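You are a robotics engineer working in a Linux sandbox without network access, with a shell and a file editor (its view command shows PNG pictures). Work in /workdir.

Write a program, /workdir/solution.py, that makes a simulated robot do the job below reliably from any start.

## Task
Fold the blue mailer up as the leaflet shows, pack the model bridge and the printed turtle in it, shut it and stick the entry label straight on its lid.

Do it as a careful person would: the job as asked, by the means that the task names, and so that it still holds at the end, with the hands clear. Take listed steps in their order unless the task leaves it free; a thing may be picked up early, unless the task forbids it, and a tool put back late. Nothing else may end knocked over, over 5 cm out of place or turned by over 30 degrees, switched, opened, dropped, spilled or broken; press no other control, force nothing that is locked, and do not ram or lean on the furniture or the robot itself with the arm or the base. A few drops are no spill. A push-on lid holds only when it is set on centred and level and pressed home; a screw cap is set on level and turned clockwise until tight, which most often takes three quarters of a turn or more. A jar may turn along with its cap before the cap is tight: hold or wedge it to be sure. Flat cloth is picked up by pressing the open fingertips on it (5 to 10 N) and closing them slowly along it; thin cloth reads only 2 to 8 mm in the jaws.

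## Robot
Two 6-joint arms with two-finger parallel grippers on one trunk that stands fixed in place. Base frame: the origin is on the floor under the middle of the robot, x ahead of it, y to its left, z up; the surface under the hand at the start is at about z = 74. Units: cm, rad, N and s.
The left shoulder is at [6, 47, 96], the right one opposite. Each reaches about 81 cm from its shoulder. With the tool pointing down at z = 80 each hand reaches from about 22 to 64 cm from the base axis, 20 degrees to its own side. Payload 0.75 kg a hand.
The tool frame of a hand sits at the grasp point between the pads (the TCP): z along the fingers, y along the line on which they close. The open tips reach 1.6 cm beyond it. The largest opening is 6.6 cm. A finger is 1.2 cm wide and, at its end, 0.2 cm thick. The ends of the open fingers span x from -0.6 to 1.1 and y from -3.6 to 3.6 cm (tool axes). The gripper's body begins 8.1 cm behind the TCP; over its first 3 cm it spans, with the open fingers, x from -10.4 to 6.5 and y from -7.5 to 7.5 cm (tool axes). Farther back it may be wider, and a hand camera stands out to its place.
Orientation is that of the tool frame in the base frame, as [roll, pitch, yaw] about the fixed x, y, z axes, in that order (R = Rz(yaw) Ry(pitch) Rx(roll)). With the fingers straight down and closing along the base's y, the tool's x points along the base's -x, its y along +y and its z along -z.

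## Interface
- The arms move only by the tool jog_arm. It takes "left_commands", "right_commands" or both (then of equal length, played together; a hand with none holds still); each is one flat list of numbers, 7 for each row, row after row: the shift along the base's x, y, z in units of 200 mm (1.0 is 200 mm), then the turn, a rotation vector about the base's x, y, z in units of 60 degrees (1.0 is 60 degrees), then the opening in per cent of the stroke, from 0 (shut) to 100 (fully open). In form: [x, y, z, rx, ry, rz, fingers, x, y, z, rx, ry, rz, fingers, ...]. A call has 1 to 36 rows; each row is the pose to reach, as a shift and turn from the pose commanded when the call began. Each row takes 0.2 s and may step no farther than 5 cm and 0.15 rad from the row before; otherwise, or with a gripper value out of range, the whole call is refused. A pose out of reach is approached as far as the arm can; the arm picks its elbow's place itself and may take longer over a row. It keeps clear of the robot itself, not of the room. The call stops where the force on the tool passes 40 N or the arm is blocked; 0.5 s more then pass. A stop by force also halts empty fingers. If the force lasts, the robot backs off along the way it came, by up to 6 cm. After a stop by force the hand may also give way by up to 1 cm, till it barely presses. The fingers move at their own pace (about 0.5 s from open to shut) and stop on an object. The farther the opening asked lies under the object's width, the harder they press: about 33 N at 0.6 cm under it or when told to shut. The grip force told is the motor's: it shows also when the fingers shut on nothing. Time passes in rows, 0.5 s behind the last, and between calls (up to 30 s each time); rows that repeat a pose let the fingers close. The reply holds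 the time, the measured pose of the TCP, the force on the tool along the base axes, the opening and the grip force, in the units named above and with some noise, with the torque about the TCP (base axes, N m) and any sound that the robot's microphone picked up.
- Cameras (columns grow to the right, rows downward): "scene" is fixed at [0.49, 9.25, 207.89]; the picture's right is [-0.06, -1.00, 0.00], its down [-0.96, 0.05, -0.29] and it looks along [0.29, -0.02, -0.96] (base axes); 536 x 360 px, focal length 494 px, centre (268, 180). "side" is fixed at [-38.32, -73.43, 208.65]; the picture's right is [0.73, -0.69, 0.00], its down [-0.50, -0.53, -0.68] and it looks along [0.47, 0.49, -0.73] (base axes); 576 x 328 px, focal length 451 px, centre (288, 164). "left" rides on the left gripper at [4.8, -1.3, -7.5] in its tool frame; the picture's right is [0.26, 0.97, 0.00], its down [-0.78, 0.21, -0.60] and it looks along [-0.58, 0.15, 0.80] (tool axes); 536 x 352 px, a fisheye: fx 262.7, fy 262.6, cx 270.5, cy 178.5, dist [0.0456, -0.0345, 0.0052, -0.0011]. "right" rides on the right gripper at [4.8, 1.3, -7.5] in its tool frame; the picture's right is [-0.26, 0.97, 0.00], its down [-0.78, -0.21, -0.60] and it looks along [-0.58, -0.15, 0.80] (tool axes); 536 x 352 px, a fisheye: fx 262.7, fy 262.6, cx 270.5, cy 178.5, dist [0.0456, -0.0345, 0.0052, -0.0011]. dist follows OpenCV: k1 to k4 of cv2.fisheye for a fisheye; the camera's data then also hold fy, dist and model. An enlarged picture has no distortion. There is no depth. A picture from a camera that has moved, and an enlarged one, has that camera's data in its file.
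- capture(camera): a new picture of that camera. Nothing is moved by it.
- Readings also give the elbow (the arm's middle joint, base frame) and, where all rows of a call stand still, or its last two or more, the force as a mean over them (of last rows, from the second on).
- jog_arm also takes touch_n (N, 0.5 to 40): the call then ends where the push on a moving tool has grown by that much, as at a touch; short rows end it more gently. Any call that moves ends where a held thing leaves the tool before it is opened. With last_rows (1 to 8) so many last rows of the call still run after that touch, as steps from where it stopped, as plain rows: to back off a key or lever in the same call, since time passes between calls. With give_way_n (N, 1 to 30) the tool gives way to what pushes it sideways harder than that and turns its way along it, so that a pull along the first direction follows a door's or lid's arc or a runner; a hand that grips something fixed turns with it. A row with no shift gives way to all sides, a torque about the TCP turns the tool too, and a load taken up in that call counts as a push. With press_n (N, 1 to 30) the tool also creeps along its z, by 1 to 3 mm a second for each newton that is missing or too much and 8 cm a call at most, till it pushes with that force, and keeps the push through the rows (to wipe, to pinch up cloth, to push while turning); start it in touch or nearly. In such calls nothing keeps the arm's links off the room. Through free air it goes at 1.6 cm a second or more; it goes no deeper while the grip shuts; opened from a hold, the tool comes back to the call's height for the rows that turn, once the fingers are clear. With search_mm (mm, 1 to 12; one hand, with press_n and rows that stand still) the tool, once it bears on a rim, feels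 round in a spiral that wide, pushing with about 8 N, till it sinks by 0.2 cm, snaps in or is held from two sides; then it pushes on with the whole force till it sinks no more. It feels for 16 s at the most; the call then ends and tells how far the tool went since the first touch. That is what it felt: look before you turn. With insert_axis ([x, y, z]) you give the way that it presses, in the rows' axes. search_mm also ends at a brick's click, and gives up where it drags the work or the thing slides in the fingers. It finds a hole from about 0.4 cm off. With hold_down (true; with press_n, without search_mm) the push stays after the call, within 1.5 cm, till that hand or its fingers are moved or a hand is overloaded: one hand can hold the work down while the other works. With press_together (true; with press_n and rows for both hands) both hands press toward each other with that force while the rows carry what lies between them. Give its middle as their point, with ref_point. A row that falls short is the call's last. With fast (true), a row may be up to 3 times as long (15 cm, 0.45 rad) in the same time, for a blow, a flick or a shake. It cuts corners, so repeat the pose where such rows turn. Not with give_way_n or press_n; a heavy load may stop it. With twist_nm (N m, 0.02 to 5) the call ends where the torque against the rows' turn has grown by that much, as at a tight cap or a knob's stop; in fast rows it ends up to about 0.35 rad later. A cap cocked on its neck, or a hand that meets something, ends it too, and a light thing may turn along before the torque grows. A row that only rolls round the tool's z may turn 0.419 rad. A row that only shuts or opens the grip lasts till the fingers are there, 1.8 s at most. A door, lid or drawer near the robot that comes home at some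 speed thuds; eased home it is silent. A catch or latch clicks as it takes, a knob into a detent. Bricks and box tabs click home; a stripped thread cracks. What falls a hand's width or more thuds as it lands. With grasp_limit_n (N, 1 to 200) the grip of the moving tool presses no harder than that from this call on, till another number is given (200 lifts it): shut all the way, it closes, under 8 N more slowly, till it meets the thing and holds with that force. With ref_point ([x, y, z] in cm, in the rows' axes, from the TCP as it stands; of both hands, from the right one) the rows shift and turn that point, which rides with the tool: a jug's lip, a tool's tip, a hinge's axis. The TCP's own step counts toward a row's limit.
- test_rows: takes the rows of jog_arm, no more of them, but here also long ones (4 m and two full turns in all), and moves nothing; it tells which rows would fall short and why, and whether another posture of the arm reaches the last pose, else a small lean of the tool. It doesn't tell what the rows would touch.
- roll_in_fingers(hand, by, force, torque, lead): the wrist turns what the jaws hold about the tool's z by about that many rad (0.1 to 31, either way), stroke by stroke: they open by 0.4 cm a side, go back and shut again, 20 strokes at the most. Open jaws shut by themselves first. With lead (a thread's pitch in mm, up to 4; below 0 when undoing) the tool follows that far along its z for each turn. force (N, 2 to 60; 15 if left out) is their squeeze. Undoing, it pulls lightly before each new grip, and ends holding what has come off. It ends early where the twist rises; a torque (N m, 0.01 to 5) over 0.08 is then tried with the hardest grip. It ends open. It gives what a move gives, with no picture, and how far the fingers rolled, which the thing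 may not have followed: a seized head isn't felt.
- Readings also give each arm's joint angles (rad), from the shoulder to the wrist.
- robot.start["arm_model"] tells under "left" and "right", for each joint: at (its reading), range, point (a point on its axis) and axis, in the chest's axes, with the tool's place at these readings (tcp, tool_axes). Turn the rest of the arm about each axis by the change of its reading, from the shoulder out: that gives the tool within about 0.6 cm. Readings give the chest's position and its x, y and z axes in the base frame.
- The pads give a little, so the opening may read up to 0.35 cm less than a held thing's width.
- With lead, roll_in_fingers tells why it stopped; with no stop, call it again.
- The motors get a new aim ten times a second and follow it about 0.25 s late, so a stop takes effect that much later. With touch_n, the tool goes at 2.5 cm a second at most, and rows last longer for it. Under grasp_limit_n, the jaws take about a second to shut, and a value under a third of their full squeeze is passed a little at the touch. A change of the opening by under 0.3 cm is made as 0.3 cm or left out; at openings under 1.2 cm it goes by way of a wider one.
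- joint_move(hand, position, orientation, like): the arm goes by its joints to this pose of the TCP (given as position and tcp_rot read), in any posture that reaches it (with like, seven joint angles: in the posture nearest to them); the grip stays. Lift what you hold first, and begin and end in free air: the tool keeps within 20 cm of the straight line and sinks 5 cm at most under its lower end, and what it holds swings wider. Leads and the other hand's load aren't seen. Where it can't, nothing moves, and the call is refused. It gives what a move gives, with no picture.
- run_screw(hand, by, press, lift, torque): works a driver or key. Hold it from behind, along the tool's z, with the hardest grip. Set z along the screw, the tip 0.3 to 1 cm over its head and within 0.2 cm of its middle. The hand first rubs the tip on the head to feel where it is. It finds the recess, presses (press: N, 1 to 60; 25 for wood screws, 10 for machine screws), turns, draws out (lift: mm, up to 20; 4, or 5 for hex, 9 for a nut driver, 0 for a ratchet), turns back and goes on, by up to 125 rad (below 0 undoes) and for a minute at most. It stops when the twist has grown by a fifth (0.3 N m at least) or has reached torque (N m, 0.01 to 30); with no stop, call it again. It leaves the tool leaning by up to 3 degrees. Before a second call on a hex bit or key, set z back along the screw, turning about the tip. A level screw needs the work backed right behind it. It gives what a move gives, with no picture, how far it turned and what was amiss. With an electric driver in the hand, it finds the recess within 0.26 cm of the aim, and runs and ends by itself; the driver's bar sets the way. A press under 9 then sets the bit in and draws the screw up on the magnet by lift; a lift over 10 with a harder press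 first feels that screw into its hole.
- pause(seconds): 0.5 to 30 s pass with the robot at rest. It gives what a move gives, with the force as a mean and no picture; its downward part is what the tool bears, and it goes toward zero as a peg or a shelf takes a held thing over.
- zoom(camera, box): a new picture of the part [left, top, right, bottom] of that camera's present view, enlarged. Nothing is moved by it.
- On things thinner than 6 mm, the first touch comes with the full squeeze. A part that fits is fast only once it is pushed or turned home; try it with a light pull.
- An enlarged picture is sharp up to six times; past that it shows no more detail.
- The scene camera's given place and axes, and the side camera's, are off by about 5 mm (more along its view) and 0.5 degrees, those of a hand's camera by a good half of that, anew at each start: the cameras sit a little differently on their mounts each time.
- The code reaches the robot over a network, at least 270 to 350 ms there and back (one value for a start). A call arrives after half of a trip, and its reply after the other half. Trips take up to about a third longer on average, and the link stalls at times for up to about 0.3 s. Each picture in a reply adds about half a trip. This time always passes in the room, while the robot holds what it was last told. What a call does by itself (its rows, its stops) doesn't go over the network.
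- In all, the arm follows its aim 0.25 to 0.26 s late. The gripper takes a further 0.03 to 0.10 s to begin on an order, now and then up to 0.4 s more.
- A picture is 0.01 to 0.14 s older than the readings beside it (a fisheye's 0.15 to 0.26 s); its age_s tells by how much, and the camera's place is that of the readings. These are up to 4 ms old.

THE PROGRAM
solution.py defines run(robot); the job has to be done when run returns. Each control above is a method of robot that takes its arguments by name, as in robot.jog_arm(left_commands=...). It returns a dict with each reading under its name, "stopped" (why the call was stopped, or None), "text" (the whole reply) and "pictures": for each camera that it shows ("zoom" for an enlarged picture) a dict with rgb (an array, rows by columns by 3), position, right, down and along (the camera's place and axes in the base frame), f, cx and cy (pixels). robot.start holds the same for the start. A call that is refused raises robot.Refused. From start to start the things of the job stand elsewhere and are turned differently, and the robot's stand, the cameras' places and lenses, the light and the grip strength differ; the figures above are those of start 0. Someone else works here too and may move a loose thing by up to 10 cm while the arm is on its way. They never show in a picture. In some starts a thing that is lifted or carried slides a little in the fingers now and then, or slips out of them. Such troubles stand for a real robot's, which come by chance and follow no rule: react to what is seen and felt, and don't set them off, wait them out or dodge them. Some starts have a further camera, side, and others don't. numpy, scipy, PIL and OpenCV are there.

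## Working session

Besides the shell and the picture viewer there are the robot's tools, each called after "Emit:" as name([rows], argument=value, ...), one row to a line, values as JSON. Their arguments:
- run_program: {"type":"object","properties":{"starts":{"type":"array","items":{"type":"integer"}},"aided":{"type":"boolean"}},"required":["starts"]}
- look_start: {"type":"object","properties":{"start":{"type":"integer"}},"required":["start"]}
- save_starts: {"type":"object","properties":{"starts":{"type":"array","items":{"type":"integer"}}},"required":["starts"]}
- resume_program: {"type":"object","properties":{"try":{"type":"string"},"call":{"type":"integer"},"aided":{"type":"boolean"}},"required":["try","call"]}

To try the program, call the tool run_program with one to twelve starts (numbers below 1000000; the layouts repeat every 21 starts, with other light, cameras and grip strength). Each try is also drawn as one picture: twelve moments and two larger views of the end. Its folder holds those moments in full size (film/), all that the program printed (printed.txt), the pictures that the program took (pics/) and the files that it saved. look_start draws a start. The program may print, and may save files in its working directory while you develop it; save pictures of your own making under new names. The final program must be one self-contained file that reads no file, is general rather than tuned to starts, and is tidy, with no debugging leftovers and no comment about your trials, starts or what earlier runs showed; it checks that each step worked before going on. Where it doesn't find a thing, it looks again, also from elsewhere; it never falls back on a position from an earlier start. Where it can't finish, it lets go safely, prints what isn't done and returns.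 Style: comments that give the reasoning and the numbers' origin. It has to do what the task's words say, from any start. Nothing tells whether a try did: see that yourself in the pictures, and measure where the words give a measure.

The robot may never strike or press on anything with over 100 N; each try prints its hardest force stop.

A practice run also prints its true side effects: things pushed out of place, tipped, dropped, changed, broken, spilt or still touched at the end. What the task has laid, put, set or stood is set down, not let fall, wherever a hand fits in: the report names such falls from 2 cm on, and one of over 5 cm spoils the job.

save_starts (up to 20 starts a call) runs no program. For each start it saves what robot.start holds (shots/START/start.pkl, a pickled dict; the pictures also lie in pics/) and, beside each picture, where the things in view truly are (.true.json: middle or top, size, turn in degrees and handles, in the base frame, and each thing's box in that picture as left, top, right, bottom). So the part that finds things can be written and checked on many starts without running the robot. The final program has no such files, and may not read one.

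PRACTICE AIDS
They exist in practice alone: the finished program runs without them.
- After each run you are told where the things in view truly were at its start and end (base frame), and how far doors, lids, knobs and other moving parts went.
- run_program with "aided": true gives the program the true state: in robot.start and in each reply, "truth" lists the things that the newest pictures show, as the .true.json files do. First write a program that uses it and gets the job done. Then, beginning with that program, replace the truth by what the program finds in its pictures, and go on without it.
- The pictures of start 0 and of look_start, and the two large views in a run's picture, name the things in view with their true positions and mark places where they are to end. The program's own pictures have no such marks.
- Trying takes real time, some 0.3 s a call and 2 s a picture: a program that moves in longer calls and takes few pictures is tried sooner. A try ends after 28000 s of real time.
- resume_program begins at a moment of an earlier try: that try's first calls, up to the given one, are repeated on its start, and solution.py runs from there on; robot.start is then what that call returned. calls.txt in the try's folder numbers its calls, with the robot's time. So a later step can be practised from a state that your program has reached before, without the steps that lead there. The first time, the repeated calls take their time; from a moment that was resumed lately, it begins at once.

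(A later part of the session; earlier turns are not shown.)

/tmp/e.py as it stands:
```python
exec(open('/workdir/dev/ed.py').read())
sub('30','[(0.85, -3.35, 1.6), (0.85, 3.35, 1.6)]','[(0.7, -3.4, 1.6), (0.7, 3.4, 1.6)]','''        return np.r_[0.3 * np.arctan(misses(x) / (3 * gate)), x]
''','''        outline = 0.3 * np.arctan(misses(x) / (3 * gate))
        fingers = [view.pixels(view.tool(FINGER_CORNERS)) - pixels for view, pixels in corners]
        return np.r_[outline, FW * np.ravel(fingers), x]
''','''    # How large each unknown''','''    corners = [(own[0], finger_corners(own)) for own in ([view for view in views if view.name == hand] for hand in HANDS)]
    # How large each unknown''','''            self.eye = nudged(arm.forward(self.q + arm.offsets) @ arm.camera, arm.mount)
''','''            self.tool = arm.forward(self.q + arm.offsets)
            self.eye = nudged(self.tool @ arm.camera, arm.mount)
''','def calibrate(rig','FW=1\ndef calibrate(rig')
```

View /tmp/m.png

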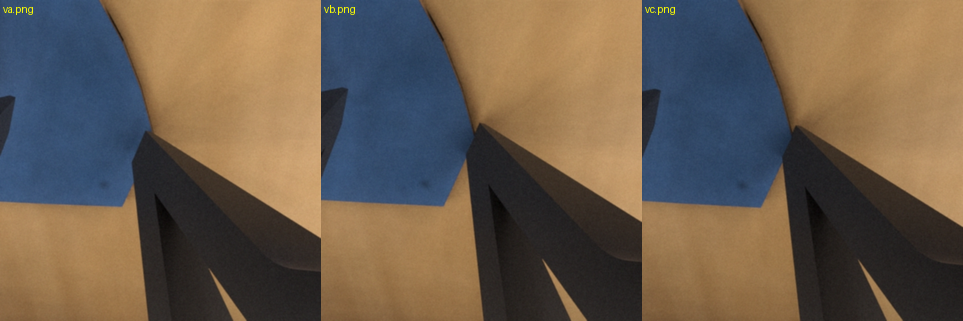

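```bash
cd /workdir; ls; wc -l src/*; cat mk.sh; cat sum.sh; cat tr.sh
```

```text
__pycache__
dev
dryall.sh
last.sh
mk.sh
mont.py
pics
runs
shots
solution.py
src
start0
sum.sh
tr.sh
   104 src/00_head.py
   301 src/10_motion.py
   141 src/15_room.py
    97 src/20_mailer.py
    26 src/25_things.py
   340 src/30_vision.py
   316 src/40_fold.py
    56 src/45_label.py
   150 src/50_place.py
   318 src/55_bench.py
   221 src/60_job.py
  2070 total
#!/usr/bin/env python3
import sys,glob,zlib,base64,os
os.chdir('/workdir')
exp=sys.argv[1] if len(sys.argv)>1 else 'dev/e.py'
s=''.join(open(f).read() for f in sorted(glob.glob('src/*.py')))
if exp!='final':
    res=name=None
    if len(sys.argv)>2:
        run,name=sys.argv[2].split(':'); d=sorted(glob.glob('runs/%s*'%run))[-1]
        if name[0]=='@':
            import pickle; f=open(d+'/states.pkl','rb')
            while 1:
                n,i,b=pickle.load(f)
                if n>=int(name[1:]): b=zlib.decompress(b); name='%d_'%(i-1); break
        else: b=open('%s/state_%s.pkl'%(d,name),'rb').read()
        res=base64.b64encode(zlib.compress(b)).decode(); print('resume',d,'call',int(b.split(b'\n')[0]))
    s+=open('dev/dev.py').read()+'RESUME=%r\nFROM=%r\n'%(res,name)+open(exp).read()
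compile(s,'solution.py','exec'); open('solution.py','w').write(s)
#!/bin/bash
# sum.sh RUN: one line per start, then its irregularities
cd /workdir/runs
for d in $1_start*; do f=$d/log.txt; echo "## ${d#*_} d$(grep -c ' drag' $f) s$(grep -c '  slide' $f) L$(grep -c '  L ' $f) $(tail -1 $f | cut -c1-220)"; grep -E '^  (!!|P) ' $f | grep -v 'heard: click$' | cut -c3-110 | head -${2:-6}; done
#!/bin/bash
awk -v a=$2 -v b=$3 '$2>=a && $2<=b' /workdir/runs/$1/trace.txt | sed 's/  */ /g; s/\[ /[/g; s/ \]/]/g; s/\. / /g; s/\.\]/]/g; s/perform/p/; s/-0\([] ]\)/0\1/g' | cut -c1-170
```

```bash
cd /workdir; cat src/00_head.py src/10_motion.py
```

```text
import collections
import contextlib
import copy
import functools
import itertools
import re

import cv2
import numpy as np
from scipy import ndimage
from scipy.optimize import approx_fprime, least_squares
from scipy.spatial import ConvexHull
from scipy.spatial.transform import Rotation

HANDS = ("left", "right")
SIDE = {"left": -1, "right": 1}          # which end of the mailer a hand works at
OTHER = {"left": "right", "right": "left"}
TABLE_Z = 74.0
U, V, UP = np.eye(3)


class Trouble(Exception):
    """A step cannot be done, or did not work."""


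class OutOfReach(Trouble):
    """An arm cannot take a pose."""


# ---------------------------------------------------------------- geometry

def unit(v):
    v = np.asarray(v, float)
    return v / np.linalg.norm(v, axis=-1, keepdims=True)


def sind(a):
    return np.sin(np.radians(a))


def cosd(a):
    return np.cos(np.radians(a))


def wrap(a, period=360.0):
    return (a + period / 2) % period - period / 2


def rx(a):
    c, s = cosd(a), sind(a)
    return np.array([[1, 0, 0], [0, c, -s], [0, s, c]])


def ry(a):
    c, s = cosd(a), sind(a)
    return np.array([[c, 0, s], [0, 1, 0], [-s, 0, c]])


def rz(a):
    c, s = cosd(a), sind(a)
    return np.array([[c, -s, 0], [s, c, 0], [0, 0, 1]])


def from_rotvec(v):
    return cv2.Rodrigues(np.asarray(v, float))[0]


def to_rotvec(R):
    return Rotation.from_matrix(R).as_rotvec()


class Frame:
    """A rigid placement: local points -> outer points."""

    def __init__(self, p=(0, 0, 0), R=None):
        self.p = np.array(p, float)
        self.R = np.eye(3) if R is None else R

    def __call__(self, points):
        return np.asarray(points, float) @ self.R.T + self.p

    def __matmul__(self, other):
        return Frame(self(other.p), self.R @ other.R)

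    def inv(self):
        return Frame(-self.R.T @ self.p, self.R.T)

    @property
    def yaw(self):
        return np.degrees(np.arctan2(self.R[1, 0], self.R[0, 0]))


def stacked(frames):
    return Frame([frame.p for frame in frames], np.array([frame.R for frame in frames]))


def blend(a, b, share):
    return Frame(a.p + share * (b.p - a.p), from_rotvec(share * to_rotvec(b.R @ a.R.T)) @ a.R)


def apart(a, b, size=10):
    """How far two frames put a thing of this size from itself."""
    return np.linalg.norm(a.p - b.p) + size * np.linalg.norm(to_rotvec(b.R @ a.R.T))

# ---------------------------------------------------------------- the arms

OPEN = 6.6
TIP = np.array([0.25, 0.0, 1.6])          # middle of the fingers' ends, tool frame
POINT_DOWN = np.diag([-1.0, 1.0, -1.0])


def axes(camera, tilt=0.0, bank=0.0):
    """Tool axes for fingers that point down, with the hand camera toward azimuth `camera`.

    `tilt` leans the hand toward its camera, `bank` across that, toward azimuth `camera` - 90.
    """
    return rz(camera) @ rx(bank) @ ry(tilt) @ rz(180) @ POINT_DOWN


def camera_frame(picture):
    right, down, along = (picture[axis] for axis in ("right", "down", "along"))
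    return Frame(picture["position"], Rotation.from_matrix(np.column_stack([right, down, along])).as_matrix())


class Pose:
    """Where a hand is to be: the middle of its fingertips, its axes and its opening.

    With `finger`, `point` is the end of the finger that lies toward that direction.
    `force` is what the fingertips are to exert there.
    """

    def __init__(self, point, R, gap=0.0, finger=(0, 0, 0), force=(0, 0, 0)):
        self.p = np.asarray(point, float) - np.sign(R[:, 1] @ finger) * gap / 2 * R[:, 1]
        self.R = R
        self.gap = gap
        self.force = np.asarray(force, float)

    def mirrored(self):
        flip = np.array([-1, 1, 1])
        return Pose(self.p * flip, flip[:, None] * self.R * [1, -1, 1], self.gap, force=self.force * flip)

    def of(self, hand):
        """Poses are written for the right hand."""
        return self if hand == "right" else self.mirrored()

    def placed(self, frame):
        return Pose(frame(self.p), frame.R @ self.R, self.gap, force=frame.R @ self.force)

    def pushing(self, force):
        return Pose(self.p, self.R, self.gap, force=force)

    def shifted(self, by):
        return Pose(self.p + by, self.R, self.gap)

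    def raised(self, by):
        return self.shifted(by * UP)

    def backed(self, by):
        return self.shifted(-by * self.R[:, 2])

    def opened(self, gap):
        return Pose(self.p, self.R, gap)

    @property
    def tool(self):
        return Frame(self.p - self.R @ TIP, self.R)


class Arm:
    """Kinematics of one arm, with what makes it differ from its readings and commands."""

    JOINTS = [0, 1, 3, 4, 5, 6]                       # the third of the seven readings is a dummy
    TOOL = np.array([[0, 0, 1.0], [0, 1, 0], [-1, 0, 0]])   # tool axes in the last link's

    def __init__(self, hand, start):
        model = start["arm_model"][hand]
        points = np.array(model["point"]) + start["chest position"]
        self.hand = hand
        self.shoulder = points[1]
        self.upper = np.linalg.norm(points[3] - points[1])
        self.fore = np.linalg.norm(points[5] - points[3])
        self.reach = np.linalg.norm(np.array(model["tcp"]) + start["chest position"] - points[5])
        self.crook = np.arccos((points[3] - points[1])[2] / self.upper) - model["at"][1]
        turn = np.sign(model["axis"][0][2])           # the left arm's three rolls count the other way
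        self.sense = np.array([turn, 1, 1, turn, 1, turn])
        self.range = np.array(model["range"])[self.JOINTS]
        self.offsets = np.zeros(6)                    # true minus read joint angles
        self.mount = np.zeros(6)                      # the hand camera's shift (cm) and turn (rad)
        self.read(start)
        self.camera = self.tool_read.inv() @ camera_frame(start["pictures"][hand])
        self.gap = self.read_gap
        self.laden = False
        self.goal = self.q.copy()                     # read angles that the last move aimed at
        self.push = np.zeros(3)                       # and the force that it was to exert
        self.drag = np.zeros(6)                       # side of the friction band of each joint
        # The hands start pointing straight down and hang below their command.
        self.command = Frame([*self.tool_read.p[:2], self.tool_read.p[2] + 0.65], POINT_DOWN)

    def read(self, reply):
        self.tool_read = Frame(reply[self.hand + "_position"],
                               Rotation.from_euler("xyz", reply[self.hand + "_tcp_rot"]).as_matrix())
        self.q = np.array(reply[self.hand + "_joint angles"])[self.JOINTS]
        self.read_gap = reply[self.hand + "_finger_gap"]
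        self.force = np.array(reply[self.hand + "_wrist_force"])

    def links(self, q):
        """Elbow, wrist and tool axes at the joint angles q."""
        a = np.degrees(q * self.sense)
        waist = rz(a[0])
        elbow = self.shoulder + waist @ ry(a[1] + np.degrees(self.crook)) @ (self.upper * UP)
        fore = waist @ ry(a[1] + a[2] - 90)
        return elbow, elbow + self.fore * fore[:, 0], fore @ rx(a[3]) @ ry(a[4]) @ rx(a[5]) @ self.TOOL

    def forward(self, q):
        _, wrist, R = self.links(q)
        return Frame(wrist + self.reach * R[:, 2], R)

    def inverse(self, tool):
        """Joint angles for one tool frame or a stack of them, with the elbow up and the wrist bent down.

        Also gives how much of its length the arm has to spare.
        """
        d = tool.p - self.reach * tool.R[..., 2] - self.shoulder
        far = np.linalg.norm(d, axis=-1)
        lift = np.arccos(np.clip((self.upper ** 2 + far ** 2 - self.fore ** 2) / (2 * self.upper * far), -1, 1))
        bend = np.arccos(np.clip((far ** 2 - self.upper ** 2 - self.fore ** 2) / (2 * self.upper * self.fore), -1, 1))
        waist, lean = np.arctan2(d[..., 1], d[..., 0]), np.arccos(d[..., 2] / far) - lift
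        fore = Rotation.from_euler("ZY", np.stack([waist, lean + bend - np.pi / 2], -1))
        W = fore.inv().as_matrix() @ tool.R @ self.TOOL.T
        q = [waist, lean - self.crook, bend + self.crook, np.arctan2(W[..., 1, 0], -W[..., 2, 0]),
             np.arccos(np.clip(W[..., 0, 0], -1, 1)), np.arctan2(W[..., 0, 1], W[..., 0, 2])]
        return np.stack(q, -1) * self.sense, self.upper + self.fore - far

    def ease(self, tool):
        """Read joint angles for true tool frames, and their margin from the arm's limits (cm, or tenths of a rad)."""
        q, spare = self.inverse(tool)
        q = q - self.offsets
        stops = np.minimum(q - self.range[:, 0], self.range[:, 1] - q).min(-1)
        # A straight wrist is singular: its two rolls would spin.
        return q, np.min([spare - 0.7, 10 * (stops - 0.06), 10 * (q[..., 4] - 0.1)], axis=0)

    def angles_for(self, pose):
        q, margin = self.ease(pose.tool)
        if margin < -0.4:                             # the margins are for planning; a move may use some up
            raise OutOfReach(f"the {self.hand} arm cannot take its hand to {np.round(pose.p)}")
        return q

    def pose_at(self, q, gap):
        tool = self.forward(q + self.offsets)
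        return Pose(tool(TIP), tool.R, gap)

    @property
    def pose(self):
        """Where the hand truly is."""
        return self.pose_at(self.q, self.read_gap)

    @property
    def target(self):
        """Where the hand was last sent."""
        return self.pose_at(self.goal, self.gap)

    def load(self, q):
        """Gravity's moments (N m) on the joints, from rough link masses (kg)."""
        elbow, wrist, R = self.links(q)
        out = rz(np.degrees(q[0] * self.sense[0]))[:, 0]
        e, w, t = (elbow - self.shoulder) @ out, (wrist - elbow) @ out, R[:, 2] @ out
        at_elbow = 0.0981 * (1.64 * w + 10.0 * t)
        return np.array([0, at_elbow + 0.0981 * 2.79 * e, at_elbow, 0, 0, 0])

    def sag(self, q):
        """How far the joints rest beyond their command (fitted: rad per N m)."""
        return self.load(q) * [0, 0.002, 0.0011, 0, 0, 0]

    def band(self, q):
        """How far friction makes each joint trail its command (fitted; it grows with load)."""
        return ([2, 2.5, 4, 3.4, 3.8, 3] + np.abs(self.load(q)) * [0, 1.2, 0.8, 0, 0, 0]) / 1000

    def give(self, q, force):
        """How far each joint's command has to lead for the fingertips to exert a force.

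        The waist is by far the softest joint, so a plain push beyond a surface would
        come out askew. Measured: 3 mm/N across the arm, 0.5 along it and 0.85 downward.
        """
        if not force.any():
            return np.zeros(6)
        here = self.forward(q)(TIP)
        levers = np.array([self.forward(q + d)(TIP) - here for d in 1e-4 * np.eye(6)]) / 1e-2
        return levers @ force * [0.0125, 0.0029, 0.0033, 0.016, 0.003, 0]

    def between(self, q0, pose, step, swing, least=1):
        """Joint angles, one set a row, that take the fingertips straight to a pose.

        With `swing` the wrist joints go evenly to their new angles, which keeps a large
        turn off the straight wrist and the roll's end stops; else the tool turns evenly.
        """
        first = self.pose_at(q0, pose.gap)
        q1 = self.angles_for(pose)
        turn = to_rotvec(pose.R @ first.R.T)
        spin = np.abs(q1 - q0).max() / 0.12 if swing else np.abs(q1 - q0).max() / 0.3
        count = int(np.ceil(max(1, least, np.linalg.norm(pose.p - first.p) / step, np.linalg.norm(turn) / 0.09, spin)))
        path = []
        for t in np.arange(1, count + 1) / count:
            point = first.p + t * (pose.p - first.p)
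            if swing:
                q = q0 + t * (q1 - q0)
                q[:3] = least_squares(lambda a: self.pose_at(np.r_[a, q[3:]], 0).p - point, q[:3], method="lm").x
            else:
                q = self.angles_for(Pose(point, from_rotvec(t * turn) @ first.R))
            if np.abs(q - (path[-1] if path else q0)).max() > 0.8:
                raise OutOfReach(f"the {self.hand} wrist would flip on the way to {np.round(pose.p)}")
            path.append(q)
        return path

    def plan(self, poses, step, swing):
        """Commands, one a row, that make up for sag and friction on the way through poses."""
        rows = []
        q0, drag, last, before, gap = self.goal, self.drag, self.command, self.push, self.gap
        for pose in poses:
            ramp = int(np.ceil(np.linalg.norm(pose.force - before) / 5))
            if pose.force.any():
                path = self.between(q0, pose, step, swing, ramp)
                ramp = len(path)
            else:                                     # stop pushing before leaving, or the work is dragged
                path = [q0] * ramp + self.between(q0, pose, step, swing)
            for i, q in enumerate(path, 1):
                push = pose.force if i >= ramp else before + (pose.force - before) * i / ramp
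                # A joint that moves by 2 mrad has to be pulled from the far edge of its band.
                drag = np.clip(drag + (q - q0) / 0.001, -1, 1)
                command = self.forward(q - self.sag(q) + drag * self.band(q) + self.give(q, push))
                turn = to_rotvec(command.R @ last.R.T)
                parts = int(max(np.linalg.norm(turn) / 0.145, np.linalg.norm(command.p - last.p) / 4.8)) + 1
                for t in np.arange(1, parts + 1) / parts:
                    rows.append((blend(last, command, t), gap + (pose.gap - gap) * i / len(path), q, drag, push))
                q0, last = q, command
            before, gap = pose.force, pose.gap
        return rows


class Rig:
    """The robot, moved by true poses of its fingertips."""

    def __init__(self, robot):
        self.robot = robot
        self.arms = {hand: Arm(hand, robot.start) for hand in HANDS}
        self.scene_mount = np.zeros(6)                # the scene camera's shift (cm) and turn (rad)
        self.clicks = 0

    def __getitem__(self, hand):
        return self.arms[hand]

    def take(self, reply):
        for arm in self.arms.values():
            arm.read(reply)
        self.clicks += sum("heard" in line and "click" in line for line in reply["text"].split("\n"))

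    def move(self, paths, step=1.0, swing=False, rest=0, free=False, **options):
        """Take each named hand through its poses; `step` is cm a row.

        `free` says that the hands end in free air, where any miss is an error in the
        command that we keep track of, and is learnt from. Returns whether the move ran through.
        """
        plans = {hand: self[hand].plan([poses] if isinstance(poses, Pose) else poses, step, swing)
                 for hand, poses in paths.items()}
        count = max(map(len, plans.values())) + rest
        holding = {hand: arm.target.pushing(0.9 * arm.push) for hand, arm in self.arms.items()
                   if hand not in plans and arm.push.any()}
        if not self.play({hand: rows + rows[-1:] * (count - len(rows)) for hand, rows in plans.items()}, options):
            if holding:                               # a stop also ends the other hand's push
                self.move(holding)
            return False
        if free:
            for hand in plans:
                arm = self[hand]
                arm.command.p += 0.5 * np.clip(arm.pose.p - arm.target.p, -1.5, 1.5)
        return True

    def play(self, plans, options):
        """Send rows to the robot, 36 at a time."""
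        while any(plans.values()):
            orders = {}
            for hand, rows in plans.items():
                start = self[hand].command
                orders[hand + "_commands"] = [float(n) for command, gap, *_ in rows[:36] for n in (
                    *(command.p - start.p) / 20, *to_rotvec(command.R @ start.R.T) / np.radians(60),
                    np.clip(100 * gap / OPEN, 0, 100))]
            reply = self.robot.jog_arm(**orders, **options)
            for hand, rows in plans.items():
                arm = self[hand]
                arm.command, arm.gap, arm.goal, arm.drag, arm.push = rows[:36][-1]
            self.take(reply)
            if not reply["stopped"] and "out of reach" not in reply["text"]:
                plans = {hand: rows[36:] for hand, rows in plans.items()}
                continue
            for hand in HANDS if reply["stopped"] else plans:     # a stop resets both commands
                arm = self[hand]
                arm.command, arm.goal, arm.push = arm.forward(arm.q - arm.sag(arm.q)), arm.q.copy(), np.zeros(3)
            # Card that slides from between the jaws is taken for a lost load; then the fold goes on.
            row = re.search(r"stopped in row (\d+).*left the tool", reply["text"])
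            if not row or any(arm.laden for arm in self.arms.values()):
                return False
            for hand, rows in plans.items():
                command, *rest = rows[min(int(row[1]), len(rows)) - 1]
                plans[hand] = [(blend(self[hand].command, command, t), *rest) for t in (0.35, 0.7, 1)] + rows[int(row[1]):]
        return True
```

```bash
cd /workdir; cat src/15_room.py src/20_mailer.py src/25_things.py src/50_place.py
```

```text
# ---------------------------------------------------------------- keeping clear

def block(x, y, z):
    return np.array(list(itertools.product(x, y, z)), float)


class Shape:
    """Convex parts, given by their corners."""

    def __init__(self, parts):
        self.parts = parts
        hulls = [ConvexHull(part) for part in parts]
        planes = [np.unique(hull.equations.round(4), axis=0) for hull in hulls]
        self.firsts = np.cumsum([0] + [len(p) for p in planes[:-1]])
        self.planes = np.vstack(planes)
        edges = [hull.points[list(pair)] for hull in hulls
                 for pair in {pair for face in hull.simplices for pair in itertools.combinations(sorted(face), 2)}]
        self.points = np.vstack([np.linspace(a, b, int(np.linalg.norm(a - b) / 1.2) + 2) for a, b in edges])

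    def distance(self, points):
        """From the nearest of a set of points, or of each of several sets."""
        heights = points @ self.planes[:, :3].T + self.planes[:, 3]
        return np.maximum.reduceat(heights, self.firsts, axis=-1).min(axis=(-2, -1), initial=99.0)

    def gap(self, other, frame):
        """The distance to another shape, which `frame` places."""
        theirs = frame(other.points)
        near = np.all((self.points > theirs.min(0) - 3) & (self.points < theirs.max(0) + 3), axis=1)
        return min(self.distance(theirs), other.distance(frame.inv()(self.points[near])))


@functools.lru_cache(maxsize=None)
def hand_shape(hand, gap, laden=False):
    """A hand in its tool frame, from the robot's data sheet and from pictures of it."""
    y = 1.0 * SIDE[hand]
    parts = [block((-2.1, 1.7), (-7.5, 7.5), (-10.3, -7.1)),          # the fingers' rail
             block((3, 6.2), (y - 1.5, y + 1.5), (-10.5, -6.9)),      # the hand camera
             block((-11.1, -3), (-1.9, 1.9), (-13.1, -9.2)),          # the bracket opposite
             block((-3.5, 3.5), (-3.5, 3.5), (-23, -10))]             # the wrist
    if laden:                                                         # room for either toy
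        parts, gap = parts + [block((-4.3, 4.8), (-2.1, 2.1), (0, 2.1))], 4
    finger = np.r_[block((-0.35, 0.85), (0, 0.2), [1.6]), block((-2.7, 2.7), (0, 2.6), (-4.5, -7.5))]
    return Shape(parts + [(finger + (0, gap / 2, 0)) * (1, side, 1) for side in (1, -1)])


# The slab on which the arms stand, as test_rows traces it; flat card passes under it.
PLATFORM = block((0, 17.7), (-70, 70), (77, 83.3))
PLATFORM_SHAPE = Shape([PLATFORM])


def clearance(arm, q, gap, room):
    """How far a hand and its forearm are from a shape in the base frame."""
    elbow, wrist, _ = arm.links(q + arm.offsets)
    return min(room.gap(hand_shape(arm.hand, round(gap), arm.laden), arm.forward(q + arm.offsets)),
               room.distance(np.linspace(elbow, wrist, 8)) - 3.5)


def leeway(arm, pose):
    """How far the command for a pose is from the platform: the robot goes by that, not by where the hand is."""
    if pose.p[0] > 42:
        return 9.0
    q = arm.ease(pose.tool)[0]
    command = arm.forward(q - arm.sag(q) + arm.give(q, pose.force))
    return PLATFORM_SHAPE.distance(command(hand_shape(arm.hand, round(pose.gap)).points))


class Traffic:
    """Finds free ways for the hands among the things in the room."""

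    def __init__(self, rig, shapes):
        self.rig, self.shapes = rig, shapes

    def between_hands(self, places):
        tools = [self.rig[h].forward(places[h][0] + self.rig[h].offsets) for h in HANDS]
        left, right = (hand_shape(h, round(places[h][1]), self.rig[h].laden) for h in HANDS)
        return left.gap(right, tools[0].inv() @ tools[1])

    def is_free(self, places, ways):
        """Whether the hands can take these ways together: with 1.5 cm to spare, or what their ends have."""
        tracks = {}
        for hand, poses in ways.items():
            tracks[hand] = track = [places[hand]]
            for pose in poses:
                path = self.rig[hand].between(track[-1][0], pose, 2.5, True)
                track += zip(path, np.linspace(track[-1][1], pose.gap, len(path) + 1)[1:])

        def gaps(row):
            now = {**places, **{hand: track[min(row, len(track) - 1)] for hand, track in tracks.items()}}
            return np.array([self.between_hands(now)]
                            + [clearance(self.rig[hand], *now[hand], shape) for hand in tracks for shape in self.shapes]
                            + [leeway(self.rig[hand], self.rig[hand].pose_at(*now[hand])) for hand in tracks])

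        rows = max(map(len, tracks.values()))
        needed = np.minimum(1.5, np.minimum(gaps(0), gaps(rows)) - 0.35)
        return gaps(rows)[0] > 0.3 and all(np.all(gaps(row) > needed) for row in range(1, rows - 1))

    def way(self, places, hand, goal):
        """Poses that take one hand to its goal while the other stands: straight, over the top or round outside."""
        here = self.rig[hand].pose_at(*places[hand])
        ways, beside = [[goal]], np.array([-4, -3 * SIDE[hand], 0])
        for out, height in itertools.product((0, 8, 16), (3, 9, 14, 20, 26)):
            a, b = (p.raised(max(0, TABLE_Z + height - p.p[2])) for p in (here, goal))
            aside = [p.shifted((-0.3 * out, -SIDE[hand] * out, 0)) for p in (a, b) if out]
            ways += [[first, *aside, *last, goal] for last in ([b], [goal.backed(5)], [b.shifted(beside), goal.shifted(beside)])
                     for first in (a, here.backed(5))]
        for way in ways:
            try:
                if self.is_free(places, {hand: way}):
                    return way
            except OutOfReach:
                continue
        raise Trouble(f"the {hand} hand finds no free way to {np.round(goal.p)}")

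    def legs(self, goals, busy):
        """Moves, one after the other, that take the hands to their goals; a hand that is not busy may make way."""
        start = {hand: (self.rig[hand].goal, self.rig[hand].gap) for hand in HANDS}
        orders = list(itertools.permutations(goals.items()))
        orders += [((OTHER[order[0][0]], parked(OTHER[order[0][0]])), *order) for order in orders if not busy]
        for order in orders:
            places, legs = dict(start), []
            try:
                for hand, goal in order:
                    legs.append({hand: self.way(places, hand, goal)})
                    places[hand] = (self.rig[hand].angles_for(goal), goal.gap)
            except Trouble as trouble:
                reason = trouble
                continue
            together = {hand: way for leg in legs for hand, way in leg.items()}
            return [together] if len(legs) == 2 and self.is_free(start, together) else legs
        raise reason


def parked(hand):
    """High up at the hand's own side, where it hides little of the table."""
    return Pose((27, -SIDE[hand] * 50, TABLE_Z + 22), axes(180 + 30 * SIDE[hand]))



def standing_by(hand):
    return Pose((33, -SIDE[hand] * 32, TABLE_Z + 16), axes(-110 * SIDE[hand], 10), 4)

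# ---------------------------------------------------------------- the mailer
# Mailer frame: u to the right, v toward the lid, z up, origin under the middle of the
# floor. All sizes were measured on enlarged pictures of the flat blank.

CARD = 0.28                               # thickness; the creases lie at half of it
HALF_U, HALF_V, WALL = 8.83, 4.65, 5.7    # floor's half sizes, height of the walls
EAR_U, EAR_END = 8.49, 12.7
TOP_U, INNER_U, INNER_END = 14.53, 15.2, 20.7
LID_V, TUCK_V, TUCK_END = 10.35, 19.3, 24.45
WING_U, WING_END = 7.73, 12.5
FLOOR = block((-HALF_U, HALF_U), (-HALF_V, HALF_V), [0])


def both_halves(half):
    return half + [(-u, v) for u, v in half[::-1]]


def list_panels():
    """Name: parent, direction from the crease to the free end, crease's place, outline."""
    panels = {
        "floor": (None, 0, 0, both_halves([(HALF_U, -HALF_V), (HALF_U, HALF_V)])),
        "front wall": ("floor", -90, HALF_V, both_halves([(EAR_U, -LID_V), (EAR_U, -HALF_V)])),
        "back wall": ("floor", 90, HALF_V, both_halves([(EAR_U, HALF_V), (EAR_U, LID_V)])),
        "lid": ("back wall", 90, LID_V, both_halves([(WING_U, LID_V), (WING_U, TUCK_V)])),
        "tuck flap": ("lid", 90, TUCK_V, both_halves([(7.25, TUCK_V), (7.25, 22.45), (6.98, 23.45),
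                                                     (6.25, 24.18), (5.25, TUCK_END)]))}
    ear = [(EAR_U, 5.0), (EAR_END, 5.0), (EAR_END, 8.55), (10.3, 10.05), (EAR_U, 10.1)]
    for hand, s in SIDE.items():
        for name, parent, crease, outline in (
                ("front ear", "front wall", EAR_U, [(u, -v) for u, v in ear[::-1]]),
                ("back ear", "back wall", EAR_U, ear),
                ("outer wall", "floor", HALF_U, [(HALF_U, -4.75), (TOP_U, -4.75), (TOP_U, 4.75), (HALF_U, 4.75)]),
                ("wall top", hand + " outer wall", TOP_U,
                 [(TOP_U, -4.35), (INNER_U, -4.35), (INNER_U, 4.35), (TOP_U, 4.35)]),
                ("inner wall", hand + " wall top", INNER_U,
                 [(INNER_U, -4.33), (INNER_END, -4.05), (INNER_END, 4.05), (INNER_U, 4.33)]),
                ("lid wing", "lid", WING_U, [(WING_U, 10.6), (8.6, 10.8), (10, 11.6), (11.4, 12.9),
                                             (WING_END, 14.4), (WING_END, 17.0), (WING_U, 18.65)])):
            panels[f"{hand} {name}"] = (parent, 90 - 90 * s, crease, [(s * u, v) for u, v in outline[::s]])
    return panels


def cut_faces(name):
    """Those narrow faces of a panel that are no creases, as rows of indices into its corners."""
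    outline = np.array(PANELS[name][3])
    count = len(outline)
    creases = [np.isclose(outline @ (cosd(direction), sind(direction)), crease)
               for other, (parent, direction, crease, _) in PANELS.items() if parent and name in (other, parent)]
    return np.array([(i, j, j + count, i + count) for i, j in zip(range(count), np.roll(range(count), -1))
                     if not any(on[i] and on[j] for on in creases)], int).reshape(-1, 4)


PANELS = list_panels()
CUT_FACES = {name: cut_faces(name) for name in PANELS}


class Mailer:
    """Where the mailer lies and how far each crease is folded (degrees)."""

    def __init__(self, frame, folds=None):
        self.frame = frame
        self.folds = {**dict.fromkeys(PANELS, 0.0), **(folds or {})}

    def folded(self, folds):
        return Mailer(self.frame, {**self.folds, **folds})

    def panel(self, name):
        """Takes points of the flat blank to where this panel has them, in the mailer frame."""
        parent, direction, crease, _ = PANELS[name]
        if parent is None:
            return Frame()
        R = rz(direction) @ ry(-self.folds[name]) @ rz(-direction)
        pivot = rz(direction) @ (crease, 0, CARD / 2)
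        return self.panel(parent) @ Frame(pivot - R @ pivot, R)

    def corners(self, name, z=CARD / 2):
        """A panel's outline in the base frame."""
        return (self.frame @ self.panel(name))([(u, v, z) for u, v in PANELS[name][3]])

    def slabs(self):
        """Each panel's corners in the base frame: those of its outer face, then those of its inner face."""
        return {name: (self.frame @ self.panel(name))([(u, v, z) for z in (0, CARD) for u, v in PANELS[name][3]])
                for name in PANELS}

    @property
    def showing(self):
        """The panels that are not shut in."""
        return [name for name in PANELS
                if not ("ear" in name and self.folds[name.split()[0] + " wall top"] > 80)
                and not (PANELS[name][0] == "lid" and self.folds["lid"] > 80 and self.folds[name] > 80)]

    def shape(self):
        return Shape(list(self.slabs.values()))



# ---------------------------------------------------------------- the toys and the label

def rectangle(x, y):
    return np.array([(-x, -y), (x, -y), (x, y), (-x, y)])


def oval(x, y, half_x, half_y):
    return np.array([(x + half_x * cosd(a), y + half_y * sind(a)) for a in range(0, 360, 30)])


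# A toy's main colour and by how much that leads, the height at which its outline is widest,
# that outline, its width, its bulk, and its place in the box (mailer frame).
Toy = collections.namedtuple("Toy", "name colour purity level outlines width bulk place")
BRIDGE = Toy("bridge", 0, 0.24, 0.9, [rectangle(4.0, 1.3)], 2.6, block((-4, 0, 4), (-1.3, 1.3), (0, 1.8)),
             Frame((-2.7, 0.1, CARD), rz(180)))
TURTLE = Toy("turtle", 1, 0.08, 0.6,
             [oval(0, 0, 2.2, 1.85), oval(2.6, 0, 0.75, 0.5)]
             + [oval(x, y, 0.5, 0.45) for x in (-1.35, 1.35) for y in (-1.7, 1.7)],
             4.2, block((-2.2, 3.3), (-2.1, 2.1), (0, 1.7)), Frame((3.9, 0.1, CARD), rz(-90)))
TOYS = (TURTLE, BRIDGE)

LABEL_HALF = (3.0, 3.5)
LABEL_Z = TABLE_Z + 7.5                   # on top of its feeder
FEEDER = block((-6, 6), (-1.1, 10.7), (-15, 0))       # in the label's frame


# ---------------------------------------------------------------- where to work
# No one place suits all folds: the arms' reach, the robot's platform, the feeder and the
# leaflet each rule out some. So the mailer is moved to where the next fold has room.

class Stage:
    """Moves that are made with the mailer in one place, and the room that they and the card need."""

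    def __init__(self, worker, moves, folds=None):
        poses = {hand: [pose for move in moves for pose in move.paths(worker).get(hand, [])] for hand in HANDS}
        self.tools = {hand: stacked([blend(a.tool, b.tool, share) for a, b in zip(own, own[1:] + own[-1:]) for share in (0, 0.5)])
                      for hand, own in poses.items() if own}
        bulk = {pose: pose.tool(hand_shape(hand, round(pose.gap)).points) for hand in HANDS for pose in poses[hand]}
        card = [] if folds is None else [Mailer(Frame(), folds).shape.points]
        self.points = lowest(np.vstack([*bulk.values(), *card]), 1.0)
        self.feet = np.vstack([FLOOR, *(pose.p for pose in bulk if pose.p[2] < 1)])
        # A pose's command lies about 1 mm a newton beyond it.
        lows = {pose: np.min(np.maximum((bulk[pose] + 0.1 * pose.force) @ V, (bulk[pose] + 0.1 * pose.force) @ UP - 21)) for pose in bulk}
        self.nearest = {hand: min(poses[hand], key=lows.get) for hand in self.tools}

    def ease(self, rig, frame):
        return min(rig[hand].ease(frame @ tools)[1].min() for hand, tools in self.tools.items())

    def margins(self, bench, frame):
        """What is to spare with the mailer at `frame`, the cheapest sums first."""
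        yield bench.on_table(frame(self.feet)) - 0.5
        yield self.ease(bench.rig, frame)
        yield bench.room.distance(frame(self.points)) - 0.4
        for hand, pose in self.nearest.items():
            yield leeway(bench.rig[hand], pose.placed(frame))


def lowest(points, spacing):
    """The lowest point of each column: nothing overhangs, so the others need no check."""
    points = points[np.argsort(points[:, 2])]
    return points[np.unique(np.round(points[:, :2] / spacing), axis=0, return_index=True)[1]]


def nearest(points, others):
    """How near to the others, seen from above, those of `points` come that are low enough to touch a toy."""
    return np.linalg.norm(points[points[:, 2] < TABLE_Z + 4, None, :2] - others[:, :2], axis=2).min(initial=99)


def margin(bench, stages, frame, least=-np.inf):
    """What all the stages have to spare at `frame`; the sums stop once it is under `least`."""
    for spare in itertools.accumulate((m for stage in stages for m in stage.margins(bench, frame)), min):
        if spare < least:
            break
    return spare


def best_place(bench, stages, enough=2.2):
    """Where the stages have most room, up to `enough`, preferring places near by and square to the robot."""
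    def cost(place):
        return 0.02 * abs(place[2] + 90) + 0.02 * np.linalg.norm(place[:2] - bench.mailer.frame.p[:2])

    score, best = -np.inf, None
    places = block(range(24, 57, 2), range(-21, 34, 3), range(-130, -49, 10))
    for _ in range(3):                                # a coarse grid, then twice a finer one round its best
        for place in sorted(places, key=cost):
            if enough - cost(place) <= score:
                break
            worth = min(margin(bench, stages, on_table(*place), score + cost(place)), enough) - cost(place)
            if worth > score:
                score, best = worth, place
        places = best + block((-2, -1, 0, 1, 2), (-3, -1.5, 0, 1.5, 3), (-5, 0, 5))
    return on_table(*best)


def route(bench, goal, holder=None):
    """Frames, under 1 cm of travel apart, by which the mailer slides to `goal` clear of the room and in its holder's reach.

    The grid holds places of the flat blank's middle, about which it turns in the least room.
    """
    def place(frame):
        return np.r_[frame(middle)[:2], frame.yaw]

    def spare(R):
        limits = [bench.room.distance(spots + outline @ R.T), bench.on_table(spots + (0.6 * FLOOR - middle) @ R.T)]
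        if holder:
            grip = FRONT_GRIP.of(holder).shifted(-middle).placed(Frame(R=R)).tool
            limits.append(3 * bench.rig[holder].ease(Frame(spots[:, 0] + grip.p, grip.R))[1])
        return np.min(limits, axis=0)

    middle, low, size, counts = 3.3 * V, np.array([20, -36, 0]), np.array([2, 2, 7.5]), np.array([24, 40, 48])
    outline = lowest(Mailer(Frame(), bench.mailer.folds).shape.points, 2.0) - middle
    spots = block(*(low[i] + size[i] * np.arange(counts[i]) for i in (0, 1)), [TABLE_Z])[:, None]
    spares = np.stack([spare(rz(yaw)) for yaw in size[2] * np.arange(counts[2])], -1).reshape(counts)
    toll = np.interp(spares, [-5, 0, 1, 2, 4], [500, 40, 6, 1.5, 0])
    toll[0] = toll[:, 0] = 1e4                        # only the turn wraps round
    steps = block(*3 * [(-1, 0, 1)]).astype(int)
    lengths = np.linalg.norm(steps, axis=1)
    first, last = (np.round((place(frame) - low) / size).astype(int) for frame in (bench.mailer.frame, goal))
    ahead, before = np.full(counts, 1e6), None
    ahead[tuple(last % counts)] = 0
    while not np.array_equal(ahead, before):
        before = ahead
        ahead = np.minimum(ahead, toll + ndimage.grey_erosion(ahead, structure=-lengths.reshape(3, 3, 3), mode="wrap"))
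    cells = [first]
    while ahead[tuple(cells[-1] % counts)] > 0:
        cells.append(cells[-1] + steps[np.argmin(ahead[tuple(((cells[-1] + steps) % counts).T)] + 0.99 * lengths)])
    end = place(goal)
    end[2] = size[2] * cells[-1][2] + wrap(end[2] - size[2] * cells[-1][2])
    way = np.array([place(bench.mailer.frame), *(low + size * cell for cell in cells[1:-1]), end])
    for _ in range(3):
        way[1:-1] = (way[:-2] + 2 * way[1:-1] + way[2:]) / 4
    along = np.r_[0, np.cumsum(np.linalg.norm(np.diff(way, axis=0) * (1, 1, 0.3), axis=1))]
    way = np.column_stack([np.interp(np.linspace(0, along[-1], int(along[-1]) + 2), along, part) for part in way.T])
    return [on_table(*spot) @ Frame(-middle) for spot in way]


DRAG_PRESS = 19                           # N; 0.45 of that is the card's friction on the table
STROKE = 16                               # cm at most, for the fingers creep over the card by a tenth of their way


def stroke(bench, frames):
    """Tracks for the fingertips of both hands, pressed on flat card, that slide it along the first of `frames`.

    The farther apart they press, the better the card follows a turn.
    """
    def track(hand, spot, R):
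        poses = []
        for frame in frames[:STROKE]:
            pose = Pose(frame(spot), R, 1.0)
            q, ease = bench.rig[hand].ease(pose.tool)
            if (min(ease - 0.5, bench.on_table(pose.p[None]) - 2) < 0 or clearance(bench.rig[hand], q, 1, bench.room) < 1.2
                    or leeway(bench.rig[hand], pose.pushing(-DRAG_PRESS * UP)) < 0.8
                    or raised and raised.gap(hand_shape(hand, 1), frame.inv() @ pose.tool) < 1):
                break
            poses.append(pose)
        return poses

    def tracks(hand):
        leans = [axes(-90 * SIDE[hand], 20), axes(-90 * SIDE[hand], -3)]
        found = (max((track(hand, spot, R) for R in leans), key=len) for spot in spots)
        return [poses for poses in found if len(poses) > 1]

    def worth(pair):
        return min(map(len, pair)) * (np.linalg.norm(pair[0][0].p - pair[1][0].p) - 8)

    slabs = Mailer(Frame(), bench.mailer.folds).slabs.values()
    flat = [slab for slab in slabs if slab[:, 2].max() <= 0.8]
    raised = len(flat) < len(slabs) and Shape([slab for slab in slabs if slab[:, 2].max() > 0.8])
    spots = [spot for slab in flat for (u, v, _), (width, depth, _) in [(slab.mean(0), np.ptp(slab, axis=0))] if width > 2
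             for spot in block(u + np.unique(np.array([-5, 5]) * (width > 13)), v + np.unique(np.array([-2.5, 2.5]) * (depth > 8.5)), [0.5])]
    for pair in sorted(itertools.product(*map(tracks, HANDS)), key=worth, reverse=True):
        if all(hand_shape("left", 1).gap(hand_shape("right", 1), left.tool.inv() @ right.tool) > 2 for left, right in zip(*pair)):
            return dict(zip(HANDS, zip(*zip(*pair))))
    raise Trouble("the hands find no hold by which to slide the blank")
```

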